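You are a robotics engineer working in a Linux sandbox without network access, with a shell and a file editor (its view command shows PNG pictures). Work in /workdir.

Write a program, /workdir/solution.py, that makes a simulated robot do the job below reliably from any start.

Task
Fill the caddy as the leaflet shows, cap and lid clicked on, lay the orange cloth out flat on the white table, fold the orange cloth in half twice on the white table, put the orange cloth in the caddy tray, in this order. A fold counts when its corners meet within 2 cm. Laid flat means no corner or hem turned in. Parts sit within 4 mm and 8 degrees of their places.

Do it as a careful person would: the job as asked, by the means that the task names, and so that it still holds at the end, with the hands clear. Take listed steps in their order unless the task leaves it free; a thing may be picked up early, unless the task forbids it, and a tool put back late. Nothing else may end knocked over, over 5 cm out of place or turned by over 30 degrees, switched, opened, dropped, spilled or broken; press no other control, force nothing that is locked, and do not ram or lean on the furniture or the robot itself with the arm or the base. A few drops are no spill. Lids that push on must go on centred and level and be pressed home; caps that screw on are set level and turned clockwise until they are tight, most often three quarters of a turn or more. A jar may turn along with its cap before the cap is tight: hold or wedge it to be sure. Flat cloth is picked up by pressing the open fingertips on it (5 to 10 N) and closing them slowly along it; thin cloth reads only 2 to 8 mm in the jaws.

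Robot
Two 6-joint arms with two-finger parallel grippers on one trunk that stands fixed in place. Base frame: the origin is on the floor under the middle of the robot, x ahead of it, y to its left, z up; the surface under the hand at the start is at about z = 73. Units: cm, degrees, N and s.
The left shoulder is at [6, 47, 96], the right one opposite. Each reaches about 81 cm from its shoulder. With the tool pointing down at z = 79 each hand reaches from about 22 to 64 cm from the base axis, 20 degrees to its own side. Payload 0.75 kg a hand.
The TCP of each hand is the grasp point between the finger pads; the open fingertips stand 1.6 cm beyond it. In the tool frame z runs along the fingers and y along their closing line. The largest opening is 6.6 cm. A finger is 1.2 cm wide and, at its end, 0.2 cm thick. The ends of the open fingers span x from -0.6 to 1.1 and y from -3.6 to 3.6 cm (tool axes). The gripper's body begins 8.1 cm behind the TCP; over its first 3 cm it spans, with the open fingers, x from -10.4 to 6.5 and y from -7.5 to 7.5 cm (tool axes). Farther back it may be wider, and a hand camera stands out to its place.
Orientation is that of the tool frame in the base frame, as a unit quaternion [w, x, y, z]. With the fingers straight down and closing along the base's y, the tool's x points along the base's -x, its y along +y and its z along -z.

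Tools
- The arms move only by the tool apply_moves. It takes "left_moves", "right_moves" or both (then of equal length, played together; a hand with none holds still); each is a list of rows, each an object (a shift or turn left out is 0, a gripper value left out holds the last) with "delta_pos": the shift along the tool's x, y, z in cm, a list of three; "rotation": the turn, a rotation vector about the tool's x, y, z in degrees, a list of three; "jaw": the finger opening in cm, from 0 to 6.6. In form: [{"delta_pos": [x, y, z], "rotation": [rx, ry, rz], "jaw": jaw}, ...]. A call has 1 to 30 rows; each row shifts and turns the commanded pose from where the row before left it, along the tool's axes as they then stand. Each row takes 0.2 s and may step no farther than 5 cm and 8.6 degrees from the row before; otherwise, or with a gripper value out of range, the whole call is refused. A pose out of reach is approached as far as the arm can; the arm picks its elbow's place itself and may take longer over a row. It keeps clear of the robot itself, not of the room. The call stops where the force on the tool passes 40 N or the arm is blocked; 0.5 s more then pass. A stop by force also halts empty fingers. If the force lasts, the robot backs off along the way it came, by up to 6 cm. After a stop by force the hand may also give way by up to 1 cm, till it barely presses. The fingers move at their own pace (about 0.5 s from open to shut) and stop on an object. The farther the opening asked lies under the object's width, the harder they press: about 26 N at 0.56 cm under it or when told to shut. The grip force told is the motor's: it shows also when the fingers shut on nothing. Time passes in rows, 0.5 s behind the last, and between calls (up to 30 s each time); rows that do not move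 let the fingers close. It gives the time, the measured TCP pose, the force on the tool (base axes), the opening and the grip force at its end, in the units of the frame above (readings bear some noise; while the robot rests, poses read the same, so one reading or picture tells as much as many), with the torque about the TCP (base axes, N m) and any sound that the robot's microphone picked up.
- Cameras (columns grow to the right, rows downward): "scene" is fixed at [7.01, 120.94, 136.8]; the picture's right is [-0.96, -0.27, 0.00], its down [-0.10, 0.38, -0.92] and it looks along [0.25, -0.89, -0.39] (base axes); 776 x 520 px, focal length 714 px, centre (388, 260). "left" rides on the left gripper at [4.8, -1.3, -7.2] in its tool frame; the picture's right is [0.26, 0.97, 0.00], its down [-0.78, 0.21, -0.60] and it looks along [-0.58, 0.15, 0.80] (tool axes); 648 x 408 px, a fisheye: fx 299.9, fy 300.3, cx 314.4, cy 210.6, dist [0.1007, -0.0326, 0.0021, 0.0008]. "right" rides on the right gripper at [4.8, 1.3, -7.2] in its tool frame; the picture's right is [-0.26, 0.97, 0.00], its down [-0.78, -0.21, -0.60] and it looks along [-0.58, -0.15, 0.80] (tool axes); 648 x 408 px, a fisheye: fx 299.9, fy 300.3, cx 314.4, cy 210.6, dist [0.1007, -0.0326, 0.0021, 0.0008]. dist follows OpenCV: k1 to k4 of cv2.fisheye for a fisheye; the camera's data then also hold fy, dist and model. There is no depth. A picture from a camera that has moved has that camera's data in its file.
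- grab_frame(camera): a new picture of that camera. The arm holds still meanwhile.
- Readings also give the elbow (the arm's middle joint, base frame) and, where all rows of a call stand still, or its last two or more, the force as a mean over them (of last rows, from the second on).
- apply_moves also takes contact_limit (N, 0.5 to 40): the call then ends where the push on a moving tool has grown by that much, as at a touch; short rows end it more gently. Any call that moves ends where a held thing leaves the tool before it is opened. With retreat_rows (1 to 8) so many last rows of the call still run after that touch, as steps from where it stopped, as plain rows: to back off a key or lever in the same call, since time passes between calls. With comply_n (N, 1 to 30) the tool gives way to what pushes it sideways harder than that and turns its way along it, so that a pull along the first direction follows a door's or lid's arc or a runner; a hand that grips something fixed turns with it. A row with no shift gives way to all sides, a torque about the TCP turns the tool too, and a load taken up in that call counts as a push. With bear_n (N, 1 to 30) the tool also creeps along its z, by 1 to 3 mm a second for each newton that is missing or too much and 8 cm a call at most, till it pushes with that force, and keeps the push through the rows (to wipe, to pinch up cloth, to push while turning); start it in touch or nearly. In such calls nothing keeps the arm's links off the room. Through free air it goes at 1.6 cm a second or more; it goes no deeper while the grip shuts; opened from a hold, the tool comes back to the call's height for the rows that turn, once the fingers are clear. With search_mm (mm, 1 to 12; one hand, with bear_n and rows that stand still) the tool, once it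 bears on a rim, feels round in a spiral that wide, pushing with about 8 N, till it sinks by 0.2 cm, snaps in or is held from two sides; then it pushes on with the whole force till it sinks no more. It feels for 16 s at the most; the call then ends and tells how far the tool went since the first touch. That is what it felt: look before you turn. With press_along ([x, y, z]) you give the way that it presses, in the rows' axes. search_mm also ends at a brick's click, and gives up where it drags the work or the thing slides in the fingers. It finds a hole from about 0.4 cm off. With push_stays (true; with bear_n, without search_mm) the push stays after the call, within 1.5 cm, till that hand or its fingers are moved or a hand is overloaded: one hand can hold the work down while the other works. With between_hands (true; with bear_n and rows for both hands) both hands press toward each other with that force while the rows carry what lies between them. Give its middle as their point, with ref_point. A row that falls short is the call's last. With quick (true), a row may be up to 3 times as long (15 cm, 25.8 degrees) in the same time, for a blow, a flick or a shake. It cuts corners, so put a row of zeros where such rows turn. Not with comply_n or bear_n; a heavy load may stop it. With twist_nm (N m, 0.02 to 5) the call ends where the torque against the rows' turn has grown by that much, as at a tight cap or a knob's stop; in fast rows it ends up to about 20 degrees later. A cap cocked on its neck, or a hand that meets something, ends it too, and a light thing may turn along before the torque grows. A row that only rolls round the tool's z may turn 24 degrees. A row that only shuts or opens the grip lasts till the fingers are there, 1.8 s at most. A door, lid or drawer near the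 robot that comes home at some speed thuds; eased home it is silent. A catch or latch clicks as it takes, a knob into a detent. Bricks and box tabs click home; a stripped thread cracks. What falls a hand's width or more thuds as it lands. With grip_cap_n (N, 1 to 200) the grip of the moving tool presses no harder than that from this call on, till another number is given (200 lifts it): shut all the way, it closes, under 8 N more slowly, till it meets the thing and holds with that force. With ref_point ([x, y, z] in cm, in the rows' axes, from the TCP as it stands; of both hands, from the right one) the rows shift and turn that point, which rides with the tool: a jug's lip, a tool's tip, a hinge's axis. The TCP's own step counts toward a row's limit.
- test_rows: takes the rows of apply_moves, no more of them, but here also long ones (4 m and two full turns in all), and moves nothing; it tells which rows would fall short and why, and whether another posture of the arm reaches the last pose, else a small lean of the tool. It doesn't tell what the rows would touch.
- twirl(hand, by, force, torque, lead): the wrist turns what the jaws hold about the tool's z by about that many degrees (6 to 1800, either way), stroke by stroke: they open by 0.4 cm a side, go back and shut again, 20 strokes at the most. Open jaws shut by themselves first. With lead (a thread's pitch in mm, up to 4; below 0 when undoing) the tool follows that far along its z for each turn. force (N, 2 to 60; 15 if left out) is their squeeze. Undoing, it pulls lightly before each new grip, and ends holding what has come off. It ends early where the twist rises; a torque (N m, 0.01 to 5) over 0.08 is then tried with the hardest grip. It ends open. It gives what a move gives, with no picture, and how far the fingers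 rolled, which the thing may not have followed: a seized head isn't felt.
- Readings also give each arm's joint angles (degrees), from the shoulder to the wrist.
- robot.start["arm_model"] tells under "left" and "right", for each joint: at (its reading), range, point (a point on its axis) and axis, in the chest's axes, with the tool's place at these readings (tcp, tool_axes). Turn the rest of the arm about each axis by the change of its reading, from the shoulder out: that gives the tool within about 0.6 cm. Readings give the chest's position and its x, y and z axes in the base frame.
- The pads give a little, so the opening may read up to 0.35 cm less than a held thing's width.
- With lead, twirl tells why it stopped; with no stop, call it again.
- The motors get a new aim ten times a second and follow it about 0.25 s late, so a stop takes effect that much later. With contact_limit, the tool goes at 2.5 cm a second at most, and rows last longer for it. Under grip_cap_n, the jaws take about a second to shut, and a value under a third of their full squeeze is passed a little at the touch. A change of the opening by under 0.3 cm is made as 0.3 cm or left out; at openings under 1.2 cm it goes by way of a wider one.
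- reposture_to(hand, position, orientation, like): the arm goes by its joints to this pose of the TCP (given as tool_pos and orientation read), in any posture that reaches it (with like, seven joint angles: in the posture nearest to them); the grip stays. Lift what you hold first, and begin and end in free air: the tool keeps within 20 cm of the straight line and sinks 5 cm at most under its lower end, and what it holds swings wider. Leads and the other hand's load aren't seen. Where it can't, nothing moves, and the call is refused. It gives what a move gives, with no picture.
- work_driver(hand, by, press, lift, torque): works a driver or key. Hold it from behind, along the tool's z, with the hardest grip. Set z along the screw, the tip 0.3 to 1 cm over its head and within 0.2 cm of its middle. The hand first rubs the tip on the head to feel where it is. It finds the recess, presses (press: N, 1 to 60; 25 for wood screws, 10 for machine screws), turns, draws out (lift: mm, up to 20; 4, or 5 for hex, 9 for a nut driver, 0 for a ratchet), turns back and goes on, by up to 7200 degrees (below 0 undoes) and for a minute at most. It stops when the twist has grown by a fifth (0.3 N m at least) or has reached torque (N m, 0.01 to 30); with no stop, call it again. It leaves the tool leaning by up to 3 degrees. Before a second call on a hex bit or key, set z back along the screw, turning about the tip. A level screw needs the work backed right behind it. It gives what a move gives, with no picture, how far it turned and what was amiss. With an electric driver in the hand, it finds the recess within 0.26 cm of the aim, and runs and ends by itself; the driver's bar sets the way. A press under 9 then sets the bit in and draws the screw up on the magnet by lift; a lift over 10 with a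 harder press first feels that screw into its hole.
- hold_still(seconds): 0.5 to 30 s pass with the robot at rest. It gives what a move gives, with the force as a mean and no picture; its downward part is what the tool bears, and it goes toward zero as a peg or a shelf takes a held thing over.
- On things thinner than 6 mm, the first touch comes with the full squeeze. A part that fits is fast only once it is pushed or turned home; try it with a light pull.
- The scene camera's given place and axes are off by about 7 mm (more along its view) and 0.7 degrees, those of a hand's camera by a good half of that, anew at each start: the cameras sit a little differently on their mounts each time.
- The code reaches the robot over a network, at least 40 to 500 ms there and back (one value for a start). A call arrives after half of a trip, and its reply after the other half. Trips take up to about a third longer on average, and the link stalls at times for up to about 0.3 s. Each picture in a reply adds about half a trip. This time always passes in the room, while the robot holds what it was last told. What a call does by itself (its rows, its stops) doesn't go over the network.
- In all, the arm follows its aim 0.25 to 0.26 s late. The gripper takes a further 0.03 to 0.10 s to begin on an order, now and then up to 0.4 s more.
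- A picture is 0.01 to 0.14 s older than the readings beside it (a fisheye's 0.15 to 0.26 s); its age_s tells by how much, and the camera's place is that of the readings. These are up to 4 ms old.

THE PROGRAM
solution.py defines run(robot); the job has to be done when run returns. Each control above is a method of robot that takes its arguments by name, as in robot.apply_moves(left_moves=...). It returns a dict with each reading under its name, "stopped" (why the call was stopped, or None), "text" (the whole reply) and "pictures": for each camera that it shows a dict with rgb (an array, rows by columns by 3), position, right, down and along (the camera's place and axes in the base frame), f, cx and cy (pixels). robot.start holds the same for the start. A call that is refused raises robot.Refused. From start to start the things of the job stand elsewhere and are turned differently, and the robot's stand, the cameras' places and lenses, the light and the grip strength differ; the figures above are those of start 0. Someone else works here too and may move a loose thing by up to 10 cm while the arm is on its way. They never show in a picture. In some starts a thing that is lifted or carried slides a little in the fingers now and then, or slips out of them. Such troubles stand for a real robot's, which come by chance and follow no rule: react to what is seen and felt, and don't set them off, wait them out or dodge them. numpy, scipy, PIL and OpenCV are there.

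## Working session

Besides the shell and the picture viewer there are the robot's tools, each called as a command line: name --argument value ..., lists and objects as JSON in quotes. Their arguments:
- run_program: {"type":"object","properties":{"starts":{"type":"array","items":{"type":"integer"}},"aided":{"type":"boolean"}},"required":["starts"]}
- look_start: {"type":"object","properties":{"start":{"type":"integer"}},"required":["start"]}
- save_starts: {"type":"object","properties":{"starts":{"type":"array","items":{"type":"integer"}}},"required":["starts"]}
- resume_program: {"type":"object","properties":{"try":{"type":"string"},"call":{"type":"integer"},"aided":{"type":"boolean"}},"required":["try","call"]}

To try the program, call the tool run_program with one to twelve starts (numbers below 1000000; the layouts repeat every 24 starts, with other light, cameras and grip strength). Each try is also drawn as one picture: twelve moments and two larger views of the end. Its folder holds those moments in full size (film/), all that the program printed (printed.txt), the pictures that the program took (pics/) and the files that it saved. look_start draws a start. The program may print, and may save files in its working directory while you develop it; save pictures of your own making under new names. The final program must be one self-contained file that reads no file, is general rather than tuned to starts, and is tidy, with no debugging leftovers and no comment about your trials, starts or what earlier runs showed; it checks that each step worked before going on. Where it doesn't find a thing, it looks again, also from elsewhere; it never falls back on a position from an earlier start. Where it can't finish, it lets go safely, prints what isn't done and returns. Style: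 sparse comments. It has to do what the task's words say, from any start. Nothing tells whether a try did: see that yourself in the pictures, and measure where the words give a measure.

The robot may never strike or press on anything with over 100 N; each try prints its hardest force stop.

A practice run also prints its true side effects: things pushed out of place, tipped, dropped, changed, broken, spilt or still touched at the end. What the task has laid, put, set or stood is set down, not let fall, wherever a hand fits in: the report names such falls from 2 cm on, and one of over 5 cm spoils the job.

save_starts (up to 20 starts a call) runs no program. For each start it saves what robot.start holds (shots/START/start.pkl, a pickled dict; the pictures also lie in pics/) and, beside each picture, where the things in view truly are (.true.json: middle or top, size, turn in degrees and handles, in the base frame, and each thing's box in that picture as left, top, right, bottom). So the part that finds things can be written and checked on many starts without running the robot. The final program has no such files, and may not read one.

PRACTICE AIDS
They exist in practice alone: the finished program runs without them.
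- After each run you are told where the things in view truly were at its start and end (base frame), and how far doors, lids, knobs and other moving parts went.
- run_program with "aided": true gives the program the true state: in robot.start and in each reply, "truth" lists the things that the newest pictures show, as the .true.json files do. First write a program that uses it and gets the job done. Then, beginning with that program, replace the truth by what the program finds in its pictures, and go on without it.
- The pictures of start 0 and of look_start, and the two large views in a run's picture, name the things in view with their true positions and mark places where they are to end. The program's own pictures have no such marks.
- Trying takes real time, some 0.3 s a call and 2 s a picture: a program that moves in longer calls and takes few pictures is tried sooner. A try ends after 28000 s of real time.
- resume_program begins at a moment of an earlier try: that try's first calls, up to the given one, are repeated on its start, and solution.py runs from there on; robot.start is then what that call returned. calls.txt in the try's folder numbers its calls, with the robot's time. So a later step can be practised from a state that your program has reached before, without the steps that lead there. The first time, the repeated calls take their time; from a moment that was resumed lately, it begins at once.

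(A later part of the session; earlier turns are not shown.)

```bash
cd /workdir && ./mk.sh src/[a-i]_*.py exp/common.py exp/clothlog.py exp/j1.py && wc -l solution.py && cat src/a_core.py src/b_view.py src/d_arm.py
```

```text
2153 solution.py
2153 solution.py
import collections
import itertools
import math

import cv2
import numpy as np
from scipy import ndimage
from scipy.optimize import least_squares
from scipy.spatial.transform import Rotation

UP = np.array([0.0, 0.0, 1.0])
TABLE = 73.0
UPPER_ARM, FOREARM, HAND, LOWEST_RISE = 30.59, 30.0, 19.97, 8.7


class Trouble(Exception):
    """A step that cannot be finished."""


def vec(*a):
    return np.array(a, float)


def norm(v):
    return float(np.linalg.norm(v))


def unit(v):
    return np.asarray(v, float) / max(norm(v), 1e-9)


def capped(v, length):
    return unit(v) * min(norm(v), length)


def at(xy, z):
    return vec(xy[0], xy[1], z)


def wrap(a, period=360.0):
    return (a + period / 2) % period - period / 2


def heading(v):
    return math.degrees(math.atan2(v[1], v[0]))


def toward(angle):
    return vec(math.cos(math.radians(angle)), math.sin(math.radians(angle)))


def turn(rotvec_deg):
    return Rotation.from_rotvec(np.radians(rotvec_deg)).as_matrix()


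def turn_of(matrix):
    return np.degrees(Rotation.from_matrix(matrix).as_rotvec())


def tipped(tilt):
    return turn([tilt[1], -tilt[0], 0])


def attitude(yaw, tilt=(0, 0)):
    """Tool axes. The camera looks toward yaw; the fingers are tipped toward tilt, by its length in degrees."""
    return tipped(tilt) @ turn([0, 0, yaw]) @ np.diag([-1.0, 1.0, -1.0])


def angles_of(R):
    tilt = math.degrees(math.acos(np.clip(-R[2, 2], -1, 1))) * unit(R[:2, 2])
    return heading(-(tipped(tilt).T @ R)[:, 0]), tilt


def pose(p, yaw, tilt=(0, 0)):
    """A hand's pose as six numbers that may be interpolated."""
    return np.r_[p, yaw, tilt].astype(float)


def axes(q):
    return attitude(q[3], q[4:])


# ---------------------------------------------------------------- pictures

COLOURS = {'red': (3, 9, 0.35), 'orange': (23.5, 9, 0.33), 'yellow': (52, 8, 0.45), 'blue': (209, 12, 0.33),
           'purple': (275, 20, 0.25)}  # hue, its tolerance, least saturation


class View:
    """A picture and the pose of the camera that took it."""

    def __init__(self, picture):
        self.rgb = cv2.GaussianBlur(np.asarray(picture['rgb'], np.float32), (0, 0), 0.8)
        self.grey = self.rgb.mean(2)
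        u, _, vt = np.linalg.svd(np.column_stack([picture['right'], picture['down'], picture['along']]))
        self.R, self.p = u @ vt, vec(*picture['position'])
        self.focal = vec(picture['f'], picture.get('fy', picture['f']))
        self.centre = vec(picture['cx'], picture['cy'])
        self.angle = np.linspace(0, 1.5, 600)
        if picture.get('model') == 'fisheye':
            self.radius = self.angle * np.polyval(np.r_[np.ravel(picture['dist'])[::-1], 1], self.angle ** 2)
        else:
            self.radius = np.tan(self.angle)
        rows, cols = np.indices(self.grey.shape)
        self.clear = np.hypot((cols - self.centre[0]) / self.focal[0], (rows - self.centre[1]) / self.focal[1]) < 1.08
        self.clear[:2] = self.clear[-2:] = self.clear[:, :2] = self.clear[:, -2:] = False
        px = self.rgb[::4, ::4][self.clear[::4, ::4]]
        plain = np.ptp(px, axis=1) < 0.35 * px.max(1) + 1
        px = px[plain] if plain.sum() > 200 else px
        self.white = np.median(px[px.mean(1) >= np.percentile(px.mean(1), 70)], 0) + 1
        self.hsv = cv2.cvtColor((self.rgb / self.white).astype(np.float32), cv2.COLOR_RGB2HSV)

    def tint(self, colour):
        """How strongly each pixel shows a colour."""
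        if colour == 'white':
            return 0.5 * (1 - self.hsv[..., 1]) * self.hsv[..., 2]
        hue, tolerance, _ = COLOURS[colour]
        off = np.abs(wrap(self.hsv[..., 0] - hue)) / tolerance
        return self.hsv[..., 1] * self.hsv[..., 2] * np.clip(2 - off, 0, 1)

    def mask(self, colour):
        hue, tolerance, least = COLOURS[colour]
        h, s, v = np.moveaxis(self.hsv, -1, 0)
        return (np.abs(wrap(h - hue)) < tolerance) & (s > least) & (s * v > 0.07)

    def image_of(self, local):
        r = np.hypot(local[..., 0], local[..., 1]) + 1e-9
        scale = np.interp(np.arctan2(r, local[..., 2]), self.angle, self.radius) / r
        return self.centre + self.focal * local[..., :2] * scale[..., None]

    def pixels(self, points):
        return self.image_of((np.asarray(points, float) - self.p) @ self.R)

    def rays(self, pixels):
        q = (np.asarray(pixels, float) - self.centre) / self.focal
        r = np.hypot(q[..., 0], q[..., 1]) + 1e-9
        angle = np.interp(r, self.radius, self.angle)
        return np.concatenate([q * (np.sin(angle) / r)[..., None], np.cos(angle)[..., None]], -1) @ self.R.T

    def on_level(self, pixels, z):
        d = self.rays(pixels)
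        return self.p + d * ((z - self.p[2]) / np.minimum(d[..., 2], -1e-3))[..., None]

    def sees(self, pixels):
        return sample(self.clear.view(np.uint8), pixels, cv2.INTER_NEAREST) > 0


def sample(image, pixels, mode=cv2.INTER_LINEAR):
    q = np.asarray(pixels, np.float32)
    flat = q.reshape(-1, 2)
    padded = np.zeros((max(1, -(-len(flat) // 256)) * 256, 2), np.float32)
    padded[:len(flat)] = flat
    out = cv2.remap(image, padded.reshape(-1, 256, 2), None, mode)
    return out.reshape(-1, *image.shape[2:])[:len(flat)].reshape(q.shape[:-1] + image.shape[2:])


def segment(a, b, step):
    """Points along a line, each with a close neighbour that gives its direction."""
    a, b = np.asarray(a, float), np.asarray(b, float)
    n = max(2, int(norm(b - a) / step))
    points = a + np.outer((np.arange(n) + 0.5) / n, b - a)
    return np.stack([points, points + 0.01 * unit(b - a)], 1)


def arc(centre, radius, start=0.0, end=2 * math.pi, n=48):
    a = (start + (end - start) * (np.arange(n) + 0.5) / n)[:, None] + vec(0, 0.01 * np.sign(end - start))
    return centre + radius * np.stack([np.cos(a), np.sin(a), 0 * a], -1)


def normals_of(pairs):
    t = pairs[:, 1] - pairs[:, 0]
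    return np.column_stack([t[:, 1], -t[:, 0]]) / (np.linalg.norm(t, axis=1, keepdims=True) + 1e-12)


def nearest_edges(image, pixels, normals, signs, reach, least):
    """Offset along each normal to the best step of the given sign, and whether there is one."""
    steps = np.arange(-reach - 2, reach + 3)
    profile = sample(image, pixels[:, None] + steps[None, :, None] * normals[:, None])
    slope = (profile[:, 2:] - profile[:, :-2]) * np.reshape(signs, (-1, 1))
    left, mid, right = slope[:, :-2], slope[:, 1:-1], slope[:, 2:]
    steps = steps[2:-2]
    peaks = np.where((mid >= left) & (mid > right) & (mid > least), np.sqrt(np.abs(mid)), 0)
    peaks = peaks * np.exp(-0.5 * (steps / (0.6 * reach + 0.5)) ** 2)
    k, rows = peaks.argmax(1), np.arange(len(pixels))
    a, b, c = left[rows, k], mid[rows, k], right[rows, k]
    return steps[k] + np.clip(0.5 * (c - a) / np.maximum(2 * b - a - c, 1e-6), -0.5, 0.5), peaks[rows, k] > 0


def fit_edges(image, edges, x, prior, reaches, least):
    """Fits parameters x so that a model's edges lie on the picture's.

    edges(x) gives the signs of the edges in view and a function from parameters to their pixel pairs.
    prior is (mean, spread) of x. Gives x, the share of edge points that fit, and their number.
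    """
    x = np.array(x, float)
    mean, spread = (np.asarray(a, float) for a in prior)
    share, count = 0.0, 0
    for reach in reaches:
        signs, place = edges(x)
        if len(signs) < 8:
            return x, 0.0, 0
        pairs = place(x)
        base, normals = pairs[:, 0], normals_of(pairs)
        offset, found = nearest_edges(image, base, normals, signs, reach, least)
        jac = np.column_stack([((place(x + 1e-3 * e)[:, 0] - base) * normals).sum(1) / 1e-3 for e in np.eye(len(x))])
        step, miss = np.zeros(len(x)), offset
        for width in (reach, 0.5 * reach, 0.3 * reach, 0.2 * reach + 0.2):
            w = found / (1 + (miss / width) ** 2) ** 2 / (0.15 * reach + 0.7) ** 2
            step = np.linalg.solve(jac.T @ (w[:, None] * jac) + np.diag(spread ** -2),
                                   jac.T @ (w * offset) + (mean - x) * spread ** -2)
            miss = offset - jac @ step
        x = x + step
        count = int((found & (np.abs(miss) < 1.2)).sum())
        share = count / len(signs)
    return x, share, count


# ---------------------------------------------------------------- the arms

def raised(q, by):
    return q + vec(0, 0, by, 0, 0, 0)


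def tip_of(q):
    return q[:3] + axes(q) @ PAD


def tip_pose(p, yaw, tilt=(0, 0)):
    return pose(p - attitude(yaw, tilt) @ PAD, yaw, tilt)


def clearance(q, gap, balls):
    """Least distance from the hand at a pose to balls (x, y, z, radius), or to each of several sets of them."""
    x, y, z = np.moveaxis((balls[..., :3] - q[:3]) @ axes(q), -1, 0)
    y, back = np.abs(y), np.clip(PAD[2] - z, 0, 7)

    def box(x0, x1, y0, y1, end):
        return np.linalg.norm([np.maximum(np.maximum(x0 - x, x - x1), 0), np.maximum(np.maximum(y0 - y, y - y1), 0),
                               np.maximum(z - end, 0)], axis=0)

    fingers = box(-0.16 - 0.4 * back, 0.83 + 0.31 * back, gap / 2, gap / 2 + 0.25 + 0.41 * back, PAD[2])
    body = [box(-3.5, 3.5, 0, 7.5, -8), box(-10.4, 0, 0, 3.2, -8), box(-12, 0, 0, 3.2, -9), box(0, 6.5, 0, 3.2, -6.3)]
    return (np.minimum.reduce([fingers, *body]) - balls[..., 3]).min(-1)


def sunk(balls, *depths):
    """Balls as a hand meets them from several heights."""
    return np.vstack([balls - (0, 0, depth, 0) for depth in depths])


def hand_balls(q):
    balls = np.array([(0, 0, -1, 2.8), (0, 0, -5.5, 4), (0, 5, -10, 3), (0, -5, -10, 3), (-8.8, 0, -11.8, 3.3),
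                      (4, 0, -9, 2.8), (0, 0, -12, 4.5), (0, 0, -19, 4.5)])
    return np.column_stack([q[:3] + balls[:, :3] @ axes(q).T, balls[:, 3]])


class Arm:
    """One arm. Poses are true ones: the readings, corrected for the offsets of the joints."""
    PLAY = vec(0.28, 0.8, 0.4, 0.22, 0.17, 0.4)  # degrees by which friction lets each joint trail its command
    SAG = vec(0, -0.4, 0, 0, 0, 0)

    def __init__(self, rig, side):
        self.rig, self.side, self.sign = rig, side, 1 if side == 'left' else -1
        self.shoulder = vec(*rig.robot.start['arm_model'][side]['point'][1]) + rig.robot.start['chest position']
        self.mount = Mount(side)
        self.offsets, self.sag = np.zeros(6), self.SAG
        self.read(rig.robot.start)
        self.sync()

    def read(self, reply):
        w, x, y, z = reply[self.side + '_orientation']
        self.reading = vec(*reply[self.side + '_tool_pos']), Rotation.from_quat([x, y, z, w]).as_matrix()
        self.gap, self.force = reply[self.side + '_finger_gap'], vec(*reply[self.side + '_force'])

    def sync(self):
        self.command = self.reading

    def bound_drift(self):
        """In free air the command lies no farther from the reading than load and friction can hold the arm."""
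        lag = self.joints_to(*self.command)
        excess = self.levers(*self.reading) @ (lag - np.clip(lag, self.SAG - self.PLAY - 0.9, self.SAG + self.PLAY + 0.9))
        self.command = self.command[0] - excess[:3], turn(-excess[3:]) @ self.command[1]
        self.sag = np.clip(np.clip(self.SAG, lag - self.PLAY, lag + self.PLAY), -1.1, 1.1)

    def links(self, p, R):
        """Wrist and elbow from the shoulder, and the axes of the six joints, with the tool at a pose."""
        wrist = p - HAND * R[:, 2] - self.shoulder
        out, side = unit(wrist[:2]), unit(vec(-wrist[1], wrist[0], 0))
        bent = math.degrees(math.acos(min(1.0, norm(wrist) / (UPPER_ARM + FOREARM))))
        r, z = UPPER_ARM * toward(heading((norm(wrist[:2]), wrist[2])) + bent)
        forearm = unit(wrist - at(r * out, z))
        return wrist, at(r * out, z), np.array([UP, side, side, forearm, unit(np.cross(forearm, R[:, 2])), R[:, 2]])

    def levers(self, p, R):
        """The shift and the turn of the tool for a degree of each joint."""
        wrist, elbow, joints = self.links(p, R)
        arms = p - self.shoulder - np.array([0 * wrist, 0 * wrist, elbow, wrist, wrist, wrist])
        return np.hstack([np.radians(np.cross(joints, arms)), joints]).T

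    def true(self, p, R):
        error = self.levers(p, R) @ self.offsets
        return p + error[:3], turn(error[3:]) @ R

    def told(self, q, rounds=3):
        """What the robot reads when the hand is truly at a pose."""
        goal = p, R = q[:3], axes(q)
        for _ in range(rounds):
            error = self.levers(p, R) @ self.offsets
            p, R = goal[0] - error[:3], turn(-error[3:]) @ goal[1]
        return p, R

    def as_pose(self, p, R):
        yaw, tilt = angles_of(R)
        return pose(p, self.yaw_at(p, yaw), tilt)

    @property
    def now(self):
        return self.as_pose(*self.true(*self.reading))

    @property
    def aim(self):
        return self.as_pose(*self.true(*self.command))

    @property
    def tip(self):
        return tip_of(self.now)

    def azimuth(self, p):
        return heading(p[:2] - self.shoulder[:2])

    def yaw_at(self, p, yaw):
        return self.azimuth(p) + wrap(yaw - self.azimuth(p))

    def spare(self, q):
        """By about how many cm a pose lies within reach and within the wrist's ranges."""
        p, R = self.told(q, 1)
        wrist, _, (_, side, _, forearm, hinge, along) = self.links(p, R)
        bend, roll = (math.degrees(math.acos(np.clip(c, -1, 1))) for c in (forearm @ along, hinge @ side))
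        yaw = q[3] - self.azimuth(q)
        spin = yaw + wrap(heading((hinge @ R[:, 1], -hinge @ R[:, 0])) - yaw)
        r, z = norm(wrist[:2]), wrist[2]
        outer = UPPER_ARM + FOREARM - norm(wrist)
        if heading((r, z)) < LOWEST_RISE and r > UPPER_ARM:
            outer = FOREARM - norm(vec(r, z) - UPPER_ARM * toward(LOWEST_RISE))
        return min(outer, norm(wrist) - 16, (bend - 15) / 5, (124 - bend) / 3, (140 - roll) / 8, (172 - abs(spin)) / 5)

    def eased(self, q, spare=1.0, most=70):
        """The pose, leaned outward about the fingertips as far as is needed to reach it."""
        tip, best = tip_of(q), (self.spare(q), q)
        for lean in np.arange(1.5, min(most, 38 + 3 * (tip[2] - TABLE)) - norm(q[4:]), 1.5):
            if best[0] >= spare:
                break
            leaned = tip_pose(tip, q[3], q[4:] + lean * toward(self.azimuth(tip)))
            best = max(best, (self.spare(leaned), leaned), key=lambda option: option[0])
        return best[1]

    def tip_at(self, p, yaw=None, tilt=(0, 0)):
        return self.eased(tip_pose(p, self.azimuth(p) if yaw is None else self.yaw_at(p, yaw), tilt))

    def viewing(self, target, height, yaw, tilt=(0, 0)):
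        """A pose that shows the target just short of the gap between the fingers, the camera so far above it."""
        R = attitude(yaw, tilt)
        ray = R @ self.mount.R @ vec(0, -0.25, 1)
        return pose(target + ray * height / ray[2] - R @ self.mount.p, yaw, tilt)

    def rows(self, poses, jaw=None):
        rows = []
        for q in poses:
            (p0, R0), (p, R) = self.command, self.told(q)
            shift, spin = capped((p - p0) @ R0, 4.98), capped(turn_of(R0.T @ R), 8.55)
            row = {'delta_pos': shift.tolist(), 'rotation': spin.tolist()}
            rows.append(row if jaw is None else dict(row, jaw=float(jaw)))
            self.command = p0 + R0 @ shift, R0 @ turn(spin)
        return rows

    def go(self, *way, **options):
        return self.rig.go({self: way}, **options)

    def fly(self, *way, **options):
        """A long move through free air; by the joints if the wrist cannot follow the straight way."""
        stopped = self.go(*way, step=4.8, rest=1, **options)
        if stopped == 'out of reach':
            p, R = self.told(raised(way[-1], max(0, TABLE + 22 - way[-1][2])))
            try:
                self.read(self.rig.robot.reposture_to(hand=self.side, position=p.tolist(), like=[0, 20, 0, 80, 0, 80, 0],
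                                                      orientation=np.roll(Rotation.from_matrix(R).as_quat(), 1).tolist()))
            except self.rig.robot.Refused:
                return stopped
            self.sync()
            stopped = self.go(way[-1], rest=1, **options)
        self.bound_drift()
        return stopped

    def joints_to(self, p, R):
        return np.linalg.solve(self.levers(*self.reading), np.r_[p - self.reading[0], turn_of(R @ self.reading[1].T)])

    def led(self, q):
        """The way to a near pose, each joint given the lead that its friction and its load take up."""
        wanted = self.joints_to(*self.told(q))
        lead = self.levers(*self.reading) @ (self.sag + self.PLAY * np.clip(wanted / 0.1, -1, 1))
        return [self.as_pose(end[:3] + lead[:3], turn(lead[3:]) @ axes(end)) for end in (self.now, q)]

    def learn_sag(self, before):
        moved, lag = -self.joints_to(*before), self.joints_to(*self.command)
        sag = self.sag + np.where(np.abs(moved) > 0.3, 0.6, 0) * (lag - self.PLAY * np.sign(moved) - self.sag)
        self.sag = np.clip(np.clip(sag, lag - self.PLAY, lag + self.PLAY), -1.1, 1.1)

    def creep(self, q, step=0.4, free=True):
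        return self.rig.creep({self: q}, step, free)

    def settle(self, q, within, tries=3):
        for _ in range(tries):
            self.creep(q, max(0.3, norm(q[:3] - self.now[:3]) / 4))
            miss = tip_of(q) - self.tip
            if norm(miss[:2]) < within and abs(miss[2]) < 0.25:
                return

    def note_settle(self, *a):
        pass

    def jaw(self, opening, **options):
        return self.go(self.aim, jaw=opening, **options)

    def press(self, force, rest, **options):
        return self.rig.press({self: [{}] * rest}, force, **options)

    def unload(self):
        """Ends a push: the stop at a touch makes the robot take the measured pose as its command."""
        self.rig.play({self: [{'delta_pos': (-0.3 * UP @ self.command[1]).tolist()}] * 8}, contact_limit=0.5)
        self.sync()

    def look(self):
        return self.placed(View(self.rig.robot.grab_frame(camera=self.side)['pictures'][self.side]))

    def placed(self, view):
        if self.mount.share < 0.85 and self.gap > 6:
            self.mount.measure(view, self.gap)
        view.arm, view.reading, view.whole = self, self.reading, view.clear
        view.clear = view.clear & ~self.mount.fingers(view, self.gap)
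        return self.reckon(view)

    def reckon(self, view, error=np.zeros(6)):
        """Sets a view's pose by the readings that it was taken at."""
        p, R = self.true(*view.reading)
        R = turn(error[3:]) @ R
        view.R, view.p = R @ self.mount.R, p + error[:3] + R @ self.mount.p
        return view

    def error_in(self, view):
        """By how much the readings miss a view that was placed by the caddy."""
        R = view.R @ self.mount.R.T
        return np.r_[view.p - R @ self.mount.p - view.reading[0], turn_of(R @ view.reading[1].T)]


def in_steps(paths, cm, degrees):
    fine = {arm: path[:1] for arm, path in paths.items()}
    for goals in list(zip(*paths.values()))[1:]:
        spans = [goal - fine[arm][-1] for arm, goal in zip(paths, goals)]
        n = max(1, *(math.ceil(max(norm(s[:3]) / cm, norm(s[3:]) / degrees)) for s in spans))
        for arm, span in zip(paths, spans):
            fine[arm] += [fine[arm][-1] + span * k / n for k in range(1, n + 1)]
    return fine


class Rig:
    def __init__(self, robot):
        self.robot = robot
        self.left, self.right = Arm(self, 'left'), Arm(self, 'right')
        self.arms = (self.left, self.right)
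        self.heard, self.clicked = '', False

    def go(self, ways, step=4.0, jaw=None, rest=0, **options):
        """Moves hands through equally many poses, in time with each other. Gives why it stopped, or None."""
        paths = in_steps({arm: [arm.aim, *way] for arm, way in ways.items()}, step, 7.0)
        paths = in_steps({arm: path[:1] + [arm.eased(q, 0.5) for q in path[1:]] for arm, path in paths.items()}, 4.9, 8.2)
        jaws = jaw if isinstance(jaw, dict) else dict.fromkeys(ways, jaw)
        return self.play({arm: arm.rows(path[1:] + [path[-1]] * rest, jaws[arm]) for arm, path in paths.items()}, **options)

    def press(self, rows, force, **options):
        """Plays rows while the hands bear down with a force."""
        along = unit(sum(-axes(arm.aim)[2] for arm in rows))
        stopped = self.play(rows, bear_n=force, press_along=along.tolist(), **options)
        for arm in () if stopped else rows:
            p, R = arm.command
            arm.command = p + R @ along * ((arm.reading[0] - p) @ R @ along + 0.2 + force / 15), R
        return stopped

    def creep(self, goals, step, free=True):
        """A short, slow and exact move. free: nothing is touched on the way."""
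        before = {arm: arm.reading for arm in goals}
        stopped = self.go({arm: arm.led(q) for arm, q in goals.items()}, step=step)
        for arm, q in goals.items():
            if free and not stopped:
                arm.learn_sag(before[arm])
            arm.note_settle(tip_of(q) - arm.tip)
        return stopped

    def play(self, rows, **options):
        self.heard = ''
        for k in range(0, max(map(len, rows.values())), 30):
            reply = self.robot.apply_moves(**{arm.side + '_moves': r[k:k + 30] for arm, r in rows.items()}, **options)
            self.heard += reply['text']
            self.clicked |= any(word in str(reply.get('heard')) for word in ('snap', 'click'))
            stopped = reply['stopped'] or ('out of reach' if 'out of reach' in reply['text'] else None)
            for arm in self.arms:
                arm.read(reply)
                if arm in rows and stopped:
                    arm.sync()
            if stopped:
                return stopped
        return None
```

run_program --starts '[0,2,3,4,5,7,8,9,16,17,21,36]' --aided true

```text
start 0: the program ran to its end; ended at 710 s after 476 calls; force stops 1, the hardest at 40 N; side effects: care spray on the floor; care cap on the floor; care lid on the floor; picture: runs/038_start0/film.png
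truly, at the start (base frame, cm): screen spray middle [31.5, -15.2, 77.8], turned 131.0 degrees; dust brush middle [28.4, -21.0, 79.1], turned -84.0 degrees; putty tin middle [28.5, -33.4, 74.8], turned -22.0 degrees; spray cap middle [34.3, 11.9, 74.5], turned 134.0 degrees; putty lid middle [36.2, -3.2, 73.6], turned 49.0 degrees; orange cloth middle [53.6, 0.9, 74.7], its own corners [[44.5, 8.4, 74.0], [47.2, 2.6, 73.1], [54.4, -11.3, 73.1], [58.9, 3.6, 75.0]], 30% lying open; white table top [56.8, 28.0, 73.0], turned -90.0 degrees; caddy tray top [45.3, -25.0, 73.6], turned -90.0 degrees; brush stand middle [28.4, -21.0, 74.2], turned -84.0 degrees; cleaning caddy middle [48.2, -25.0, 74.8], turned -90.0 degrees; leaflet middle [77.2, -3.2, 86.3], turned -91.0 degrees; green t-shirt middle [50.2, 49.2, 76.5], its own corners (two of the hem, then the upper outer ends) [[52.6, 43.1, 73.1], [47.9, 48.2, 73.1], [51.2, 59.9, 73.1], [54.0, 51.6, 73.1]], the middle of its top edge [52.3, 50.7, 80.7], 17% lying open
truly, at the end (base frame, cm): screen spray middle [-1.6, -52.5, 1.6], turned 60.0 degrees; dust brush middle [28.4, -21.0, 79.1], turned -84.0 degrees; putty tin middle [28.5, -33.4, 74.8], turned -22.0 degrees; putty lid middle [0.2, -44.9, 0.6], turned -4.0 degrees; orange cloth middle [35.5, 2.2, 73.4], its own corners [[50.4, 1.6, 74.5], [24.9, -3.7, 75.2], [20.9, -4.1, 71.8], [34.1, 18.9, 73.1]], 65% lying open; white table top [56.8, 28.0, 73.0], turned -90.0 degrees; caddy tray top [45.3, -25.0, 73.6], turned -90.0 degrees; brush stand middle [28.4, -21.0, 74.2], turned -84.0 degrees; cleaning caddy middle [48.2, -25.0, 74.8], turned -90.0 degrees

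start 2: the program ran to its end; ended at 538 s after 345 calls; force stops 0; side effects: care spray on the floor; care lid on the floor; picture: runs/038_start2/film.png
truly, at the start (base frame, cm): screen spray middle [43.1, -11.5, 77.8], turned -151.0 degrees; dust brush middle [33.8, -34.1, 79.1], turned -112.0 degrees; putty tin middle [32.3, -24.2, 74.8], turned 30.0 degrees; spray cap middle [30.9, -12.7, 74.5], turned 98.0 degrees; putty lid middle [40.0, 2.9, 73.6], turned -162.0 degrees; orange cloth middle [57.7, -3.4, 74.9], its own corners [[48.7, 0.8, 73.7], [50.6, -4.4, 73.1], [65.1, -11.0, 73.1], [60.6, 4.2, 73.1]], 24% lying open; white table top [61.8, 23.0, 73.0], turned -90.0 degrees; caddy tray top [50.3, -30.0, 73.6], turned -90.0 degrees; brush stand middle [33.8, -34.1, 74.2], turned -112.0 degrees; cleaning caddy middle [53.2, -30.0, 74.8], turned -90.0 degrees
truly, at the end (base frame, cm): screen spray middle [7.0, -96.6, 1.6], turned 89.0 degrees; dust brush middle [33.8, -34.1, 79.1], turned -112.0 degrees; putty tin middle [32.3, -24.2, 74.8], turned 30.0 degrees; spray cap middle [38.0, -15.0, 74.5], turned -14.0 degrees; orange cloth middle [37.6, 3.3, 73.3], its own corners [[30.9, 16.8, 73.2], [32.5, 14.2, 74.7], [31.6, -10.2, 74.0], [32.9, -11.0, 73.2]], 49% lying open; white table top [61.8, 23.0, 73.0], turned -90.0 degrees; caddy tray top [50.3, -30.0, 73.6], turned -90.0 degrees; brush stand middle [33.8, -34.1, 74.2], turned -112.0 degrees

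start 3: the program ran to its end; ended at 510 s after 284 calls; force stops 0; side effects: none; picture: runs/038_start3/film.png
truly, at the start (base frame, cm): screen spray middle [38.6, -0.6, 77.8], turned -166.0 degrees; dust brush middle [35.6, -30.5, 79.1], turned -90.0 degrees; putty tin middle [36.0, -37.6, 74.8], turned -133.0 degrees; spray cap middle [44.0, -13.2, 74.5], turned -169.0 degrees; putty lid middle [34.1, -23.5, 73.6], turned 7.0 degrees; orange cloth middle [55.2, -5.3, 75.1], its own corners [[46.6, -1.1, 73.1], [49.5, -5.8, 73.1], [62.3, -12.0, 73.1], [53.9, 0.9, 73.1]], 22% lying open; white table top [61.8, 23.0, 73.0], turned -90.0 degrees; caddy tray top [50.3, -30.0, 73.6], turned -90.0 degrees; brush stand middle [35.6, -30.5, 74.2], turned -90.0 degrees; cleaning caddy middle [53.2, -30.0, 74.8], turned -90.0 degrees
truly, at the end (base frame, cm): dust brush middle [35.6, -30.5, 79.1], turned -90.0 degrees; putty tin middle [36.0, -37.6, 74.8], turned -133.0 degrees; spray cap middle [31.5, -16.0, 74.5], turned 176.0 degrees; putty lid middle [34.1, -23.5, 73.6], turned 7.0 degrees; orange cloth middle [43.8, 2.2, 73.6], its own corners [[29.8, -10.3, 73.1], [56.4, -10.8, 73.6], [57.7, 14.1, 73.9], [31.7, 16.7, 73.1]], 90% lying open; white table top [61.8, 23.0, 73.0], turned -90.0 degrees; caddy tray top [50.3, -30.0, 73.6], turned -90.0 degrees; brush stand middle [35.6, -30.5, 74.2], turned -90.0 degrees; cleaning caddy middle [53.2, -30.0, 74.8], turned -90.0 degrees

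start 4: the program ran to its end; ended at 567 s after 325 calls; force stops 0; side effects: care spray on the floor; picture: runs/038_start4/film.png
truly, at the start (base frame, cm): screen spray middle [33.1, -2.9, 77.8], turned 67.0 degrees; dust brush middle [31.0, -20.8, 79.1], turned -72.0 degrees; putty tin middle [29.4, -28.5, 74.8], turned -75.0 degrees; spray cap middle [38.6, 3.6, 74.5], turned 68.0 degrees; putty lid middle [30.3, -11.4, 73.6], turned 38.0 degrees; orange cloth middle [48.9, 9.7, 74.8], its own corners [[38.5, 13.6, 73.6], [43.1, 8.2, 73.1], [56.1, 2.9, 73.1], [51.9, 17.5, 74.5]], 26% lying open; white table top [56.8, 33.0, 73.0], turned -90.0 degrees; caddy tray top [45.3, -20.0, 73.6], turned -90.0 degrees; brush stand middle [31.0, -20.8, 74.2], turned -72.0 degrees; cleaning caddy middle [48.2, -20.0, 74.8], turned -90.0 degrees; leaflet middle [74.0, -4.1, 86.3], turned -90.0 degrees
truly, at the end (base frame, cm): dust brush middle [31.0, -20.8, 79.1], turned -72.0 degrees; putty tin middle [29.4, -28.5, 74.8], turned -75.0 degrees; spray cap middle [55.8, 2.5, 74.5], turned 118.0 degrees; putty lid middle [32.3, -13.0, 73.6], turned 53.0 degrees; orange cloth middle [49.0, 7.8, 73.6], its own corners [[48.8, 23.4, 73.1], [34.7, 9.6, 73.1], [50.0, -5.7, 74.0], [50.8, -1.0, 73.6]], 48% lying open; white table top [56.8, 33.0, 73.0], turned -90.0 degrees; caddy tray top [45.3, -20.0, 73.6], turned -90.0 degrees; cleaning caddy middle [48.2, -20.0, 74.8], turned -90.0 degrees; brush stand middle [31.0, -20.8, 74.2], turned -72.0 degrees

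start 5: the program ran to its end; ended at 441 s after 208 calls; force stops 0; side effects: care cap on the floor; picture: runs/038_start5/film.png
truly, at the start (base frame, cm): screen spray middle [35.6, -4.5, 77.8], turned 3.0 degrees; dust brush middle [29.7, -16.1, 79.1], turned -90.0 degrees; putty tin middle [29.3, -27.2, 74.8], turned -111.0 degrees; spray cap middle [36.2, 15.4, 74.5], turned -96.0 degrees; putty lid middle [33.2, 5.5, 73.6], turned 2.0 degrees; orange cloth middle [52.7, 2.6, 74.3], its own corners [[44.3, 9.6, 73.2], [45.3, 2.9, 73.1], [56.2, -6.5, 73.1], [57.3, 7.2, 74.5]], 30% lying open; white table top [56.8, 33.0, 73.0], turned -90.0 degrees; caddy tray top [45.3, -20.0, 73.6], turned -90.0 degrees; brush stand middle [29.7, -16.1, 74.2], turned -90.0 degrees; cleaning caddy middle [48.2, -20.0, 74.8], turned -90.0 degrees
truly, at the end (base frame, cm): screen spray middle [36.1, 0.6, 74.6], turned -3.0 degrees; dust brush middle [29.7, -16.1, 79.1], turned -90.0 degrees; putty tin middle [29.3, -27.2, 74.8], turned -111.0 degrees; orange cloth middle [44.7, 15.5, 73.5], its own corners [[46.7, 33.5, 73.1], [35.4, 13.9, 73.1], [46.9, -3.6, 73.1], [32.0, 18.3, 73.2]], 50% lying open; white table top [56.8, 33.0, 73.0], turned -90.0 degrees; caddy tray top [45.3, -20.0, 73.6], turned -90.0 degrees; brush stand middle [29.7, -16.1, 74.2], turned -90.0 degrees; cleaning caddy middle [48.2, -20.0, 74.8], turned -90.0 degrees; green t-shirt middle [50.2, 54.1, 76.5], its own corners (two of the hem, then the upper outer ends) [[52.6, 48.1, 73.1], [47.9, 53.2, 73.1], [51.2, 64.9, 73.1], [54.1, 56.6, 73.1]], the middle of its top edge [52.4, 55.7, 80.7], 17% lying open

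start 7: the program ran to its end; ended at 511 s after 209 calls; force stops 0; side effects: care tin on the floor; picture: runs/038_start7/film.png
truly, at the start (base frame, cm): screen spray middle [38.8, -2.5, 77.8], turned 122.0 degrees; dust brush middle [30.2, -44.2, 79.1], turned -100.0 degrees; putty tin middle [34.1, -26.0, 74.8], turned -35.0 degrees; spray cap middle [29.4, -38.5, 74.5], turned 106.0 degrees; putty lid middle [31.4, -15.3, 73.6], turned 161.0 degrees; orange cloth middle [52.0, -16.9, 74.4], its own corners [[41.6, -10.9, 73.6], [46.9, -16.3, 73.1], [56.1, -26.4, 73.1], [56.2, -12.1, 75.6]], 31% lying open; white table top [56.8, 13.0, 73.0], turned -90.0 degrees; caddy tray top [45.3, -40.0, 73.6], turned -90.0 degrees; brush stand middle [30.2, -44.2, 74.2], turned -100.0 degrees; cleaning caddy middle [48.2, -40.0, 74.8], turned -90.0 degrees; green t-shirt middle [50.2, 34.1, 76.5], its own corners (two of the hem, then the upper outer ends) [[52.6, 28.1, 73.1], [47.9, 33.2, 73.1], [51.2, 44.9, 73.1], [54.1, 36.6, 73.1]], the middle of its top edge [52.4, 35.7, 80.7], 17% lying open
truly, at the end (base frame, cm): screen spray middle [36.4, -8.9, 74.6], turned 20.0 degrees; dust brush middle [30.2, -44.2, 79.1], turned -100.0 degrees; spray cap middle [29.4, -38.5, 74.5], turned 106.0 degrees; putty lid middle [29.2, -15.0, 73.6], turned 161.0 degrees; orange cloth middle [41.0, 2.7, 73.5], its own corners [[52.1, -12.1, 74.4], [55.4, 13.9, 73.3], [28.9, 17.3, 73.2], [28.7, -8.8, 73.1]], 88% lying open; white table top [56.8, 13.0, 73.0], turned -90.0 degrees; caddy tray top [45.3, -40.0, 73.6], turned -90.0 degrees; green t-shirt middle [50.2, 34.1, 76.5], its own corners (two of the hem, then the upper outer ends) [[52.6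, 28.1, 73.1], [47.9, 33.2, 73.1], [51.2, 44.9, 73.1], [54.1, 36.6, 73.1]], the middle of its top edge [52.4, 35.7, 80.7], 17% lying open

start 8: the program ran to its end; ended at 413 s after 251 calls; force stops 1, the hardest at 40 N; side effects: none; picture: runs/038_start8/film.png
truly, at the start (base frame, cm): screen spray middle [36.0, -15.1, 77.8], turned -90.0 degrees; dust brush middle [31.0, -26.5, 79.1], turned -110.0 degrees; putty tin middle [29.6, -39.0, 74.8], turned 111.0 degrees; spray cap middle [37.9, -7.1, 74.5], turned 15.0 degrees; putty lid middle [38.1, 3.7, 73.6], turned 43.0 degrees; orange cloth middle [56.6, -7.7, 75.1], its own corners [[50.1, -0.4, 74.7], [52.1, -8.1, 73.1], [61.4, -16.4, 73.1], [57.6, -4.0, 73.0]], 21% lying open; white table top [56.8, 23.0, 73.0], turned -90.0 degrees; caddy tray top [45.3, -30.0, 73.6], turned -90.0 degrees; brush stand middle [31.0, -26.5, 74.2], turned -110.0 degrees; cleaning caddy middle [48.2, -30.0, 74.8], turned -90.0 degrees; leaflet middle [74.5, -11.1, 86.3], turned -84.0 degrees
truly, at the end (base frame, cm): screen spray middle [24.8, -21.1, 74.6], turned -36.0 degrees; dust brush middle [31.0, -26.5, 79.1], turned -110.0 degrees; putty tin middle [29.6, -39.0, 74.8], turned 111.0 degrees; spray cap middle [55.7, -14.9, 74.5], turned -137.0 degrees; orange cloth middle [33.2, 13.9, 74.9], its own corners [[30.3, 16.1, 73.1], [23.1, 15.7, 72.9], [34.5, 11.8, 73.1], [36.0, 21.9, 73.1]], 23% lying open; white table top [56.8, 23.0, 73.0], turned -90.0 degrees; caddy tray top [45.3, -30.0, 73.6], turned -90.0 degrees; green t-shirt middle [50.2, 44.1, 76.5], its own corners (two of the hem, then the upper outer ends) [[52.6, 38.1, 73.1], [47.9, 43.2, 73.1], [51.2, 54.9, 73.1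], [54.1, 46.6, 73.1]], the middle of its top edge [52.4, 45.7, 80.7], 17% lying open; brush stand middle [31.0, -26.5, 74.2], turned -110.0 degrees

start 9: the program ran to its end; ended at 492 s after 238 calls; force stops 0; side effects: care lid on the floor; picture: runs/038_start9/film.png
truly, at the start (base frame, cm): screen spray middle [31.4, -27.0, 77.8], turned -32.0 degrees; dust brush middle [28.9, -36.9, 79.1], turned -80.0 degrees; putty tin middle [30.3, -44.1, 74.8], turned -168.0 degrees; spray cap middle [33.3, 2.5, 74.5], turned -54.0 degrees; putty lid middle [35.8, -19.7, 73.6], turned -5.0 degrees; orange cloth middle [53.0, -12.6, 75.1], its own corners [[47.0, -4.6, 73.4], [48.3, -11.4, 73.1], [56.7, -22.2, 73.1], [53.6, -8.9, 73.1]], 20% lying open; white table top [56.8, 18.0, 73.0], turned -90.0 degrees; caddy tray top [45.3, -35.0, 73.6], turned -90.0 degrees; brush stand middle [28.9, -36.9, 74.2], turned -80.0 degrees; cleaning caddy middle [48.2, -35.0, 74.8], turned -90.0 degrees; green t-shirt middle [50.2, 39.1, 76.5], its own corners (two of the hem, then the upper outer ends) [[52.6, 33.1, 73.1], [47.9, 38.2, 73.1], [51.2, 49.9, 73.1], [54.1, 41.6, 73.1]], the middle of its top edge [52.4, 40.7, 80.7], 17% lying open
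truly, at the end (base frame, cm): screen spray middle [31.4, -27.0, 77.8], turned -32.0 degrees; dust brush middle [28.9, -36.9, 79.1], turned -80.0 degrees; putty tin middle [30.3, -44.1, 74.8], turned -168.0 degrees; orange cloth middle [32.6, 1.0, 73.3], its own corners [[28.5, 14.0, 75.0], [27.4, -10.2, 74.3], [25.7, -12.5, 73.1], [26.8, 14.4, 73.8]], 50% lying open; white table top [56.8, 18.0, 73.0], turned -90.0 degrees; caddy tray top [45.3, -35.0, 73.6], turned -90.0 degrees; brush stand middle [28.9, -36.9, 74.2], turned -80.0 degrees

start 16: the program ran to its end; ended at 478 s after 235 calls; force stops 1, the hardest at 40 N; side effects: none; picture: runs/038_start16/film.png
truly, at the start (base frame, cm): screen spray middle [39.3, -8.4, 77.8], turned 169.0 degrees; dust brush middle [29.3, -40.8, 79.1], turned -86.0 degrees; putty tin middle [28.6, -49.4, 74.8], turned 105.0 degrees; spray cap middle [35.4, -26.9, 74.5], turned -126.0 degrees; putty lid middle [33.4, -14.6, 73.6], turned 94.0 degrees; orange cloth middle [52.8, -12.6, 74.7], its own corners [[43.6, -7.6, 73.1], [46.2, -14.8, 73.1], [59.7, -20.9, 73.1], [50.9, -5.0, 73.1]], 25% lying open; white table top [56.8, 13.0, 73.0], turned -90.0 degrees; caddy tray top [45.3, -40.0, 73.6], turned -90.0 degrees; brush stand middle [29.3, -40.8, 74.2], turned -86.0 degrees; cleaning caddy middle [48.2, -40.0, 74.8], turned -90.0 degrees; leaflet middle [74.4, -22.7, 86.3], turned -92.0 degrees
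truly, at the end (base frame, cm): screen spray middle [40.9, -20.3, 74.6], turned -37.0 degrees; dust brush middle [29.3, -40.8, 79.1], turned -86.0 degrees; putty tin middle [28.6, -49.4, 74.8], turned 105.0 degrees; spray cap middle [36.1, -27.3, 74.5], turned -117.0 degrees; putty lid middle [32.3, -15.1, 73.6], turned 97.0 degrees; orange cloth middle [42.7, -4.0, 73.4], its own corners [[54.4, 10.8, 73.2], [27.8, 6.4, 74.5], [32.1, -18.3, 73.2], [49.0, -13.1, 75.4]], 84% lying open; white table top [56.8, 13.0, 73.0], turned -90.0 degrees; caddy tray top [45.3, -40.0, 73.6], turned -90.0 degrees; green t-shirt middle [50.2, 34.1, 76.5], its own corners (two of the hem, then the upper outer ends) [[52.6, 28.1, 73.1], [47.9, 33.2, 73.1], [51.2, 44.9, 73.1], [54.1, 36.6, 73.1]], the middle of its top edge [52.4, 35.7, 80.7], 17% lying open; brush stand middle [29.3, -40.8, 74.2], turned -86.0 degrees

start 17: the program ran to its end; ended at 465 s after 245 calls; force stops 0; side effects: care cap on the floor; picture: runs/038_start17/film.png
truly, at the start (base frame, cm): screen spray middle [35.5, 5.0, 77.8], turned 71.0 degrees; dust brush middle [30.3, -19.3, 79.1], turned -77.0 degrees; putty tin middle [29.9, -28.9, 74.8], turned -161.0 degrees; spray cap middle [34.7, 15.0, 74.5], turned 107.0 degrees; putty lid middle [33.6, -2.0, 73.6], turned 162.0 degrees; orange cloth middle [51.4, 8.1, 74.5], its own corners [[43.4, 16.3, 73.6], [45.6, 10.0, 73.0], [54.4, -1.9, 73.1], [63.0, 13.5, 75.6]], 33% lying open; white table top [56.8, 33.0, 73.0], turned -90.0 degrees; caddy tray top [45.3, -20.0, 73.6], turned -90.0 degrees; brush stand middle [30.3, -19.3, 74.2], turned -77.0 degrees; cleaning caddy middle [48.2, -20.0, 74.8], turned -90.0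 degrees; leaflet middle [76.3, -1.2, 86.3], turned -96.0 degrees
truly, at the end (base frame, cm): dust brush middle [30.3, -19.3, 79.1], turned -77.0 degrees; putty tin middle [29.9, -28.9, 74.8], turned -161.0 degrees; orange cloth middle [44.1, 14.0, 73.3], its own corners [[50.2, -3.7, 73.1], [27.2, 9.9, 73.1], [39.4, 29.6, 73.1], [54.7, 20.9, 73.5]], 77% lying open; white table top [56.8, 33.0, 73.0], turned -90.0 degrees; caddy tray top [45.3, -20.0, 73.6], turned -90.0 degrees; brush stand middle [30.3, -19.3, 74.2], turned -77.0 degrees; cleaning caddy middle [48.2, -20.0, 74.8], turned -90.0 degrees

start 21: the program ran to its end; ended at 420 s after 230 calls; force stops 0; side effects: care lid on the floor; picture: runs/038_start21/film.png
truly, at the start (base frame, cm): screen spray middle [34.6, -0.1, 77.8], turned -84.0 degrees; dust brush middle [33.3, -26.4, 79.1], turned -104.0 degrees; putty tin middle [34.8, -40.8, 74.8], turned -117.0 degrees; spray cap middle [32.5, -12.5, 74.5], turned 121.0 degrees; putty lid middle [43.0, -12.1, 73.6], turned 110.0 degrees; orange cloth middle [60.8, -4.2, 74.8], its own corners [[52.2, 2.0, 73.1], [57.0, -2.6, 73.1], [68.1, -11.3, 74.8], [60.5, 4.2, 73.1]], 22% lying open; white table top [61.8, 23.0, 73.0], turned -90.0 degrees; caddy tray top [50.3, -30.0, 73.6], turned -90.0 degrees; cleaning caddy middle [53.2, -30.0, 74.8], turned -90.0 degrees; brush stand middle [33.3, -26.4, 74.2], turned -104.0 degrees; leaflet middle [79.0, -15.5, 86.3], turned -86.0 degrees
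truly, at the end (base frame, cm): screen spray middle [46.3, 1.1, 74.6], turned -83.0 degrees; dust brush middle [33.3, -26.4, 79.1], turned -104.0 degrees; putty tin middle [34.8, -40.8, 74.8], turned -117.0 degrees; spray cap middle [32.5, -12.5, 74.5], turned 121.0 degrees; putty lid middle [4.9, -31.6, 0.6], turned 104.0 degrees; orange cloth middle [52.7, 8.3, 73.9], its own corners [[48.3, 21.2, 74.1], [46.0, 7.6, 73.1], [51.9, -10.3, 73.1], [46.6, 7.7, 73.2]], 23% lying open; white table top [61.8, 23.0, 73.0], turned -90.0 degrees; caddy tray top [50.3, -30.0, 73.6], turned -90.0 degrees; green t-shirt middle [55.2, 44.1, 76.5], its own corners (two of the hem, then the upper outer ends) [[57.6, 38.1, 73.1], [52.9, 43.2, 73.1], [56.2, 54.9, 73.1], [59.1, 46.6, 73.1]], the middle of its top edge [57.4, 45.7, 80.7], 17% lying open; brush stand middle [33.3, -26.4, 74.2], turned -104.0 degrees; cleaning caddy middle [53.2, -30.0, 74.8], turned -90.0 degrees

start 36: the program ran to its end; ended at 500 s after 248 calls; force stops 0; side effects: care spray on the floor; care cap on the floor; picture: runs/038_start36/film.png
truly, at the start (base frame, cm): screen spray middle [38.3, -9.0, 77.8], turned -18.0 degrees; dust brush middle [36.1, -21.4, 79.1], turned -97.0 degrees; putty tin middle [33.4, -35.0, 74.8], turned -95.0 degrees; spray cap middle [31.5, -5.2, 74.5], turned 30.0 degrees; putty lid middle [45.5, 15.8, 73.6], turned -120.0 degrees; orange cloth middle [57.5, 1.3, 74.6], its own corners [[47.2, 5.9, 73.7], [52.1, 1.4, 73.1], [64.2, -5.7, 73.1], [62.7, 6.2, 76.8]], 26% lying open; white table top [61.8, 28.0, 73.0], turned -90.0 degrees; caddy tray top [50.3, -25.0, 73.6], turned -90.0 degrees; brush stand middle [36.1, -21.4, 74.2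], turned -97.0 degrees; cleaning caddy middle [53.2, -25.0, 74.8], turned -90.0 degrees
truly, at the end (base frame, cm): dust brush middle [36.1, -21.4, 79.1], turned -97.0 degrees; putty tin middle [33.4, -35.0, 74.8], turned -95.0 degrees; putty lid middle [45.3, 15.8, 73.6], turned -121.0 degrees; orange cloth middle [51.0, 1.5, 73.9], its own corners [[43.8, -1.8, 75.1], [48.4, 5.3, 74.0], [38.3, 8.4, 73.5], [54.3, 6.2, 73.1]], 30% lying open; white table top [61.8, 28.0, 73.0], turned -90.0 degrees; caddy tray top [50.3, -25.0, 73.6], turned -90.0 degrees; brush stand middle [36.1, -21.4, 74.2], turned -97.0 degrees; cleaning caddy middle [53.2, -25.0, 74.8], turned -90.0 degrees
```

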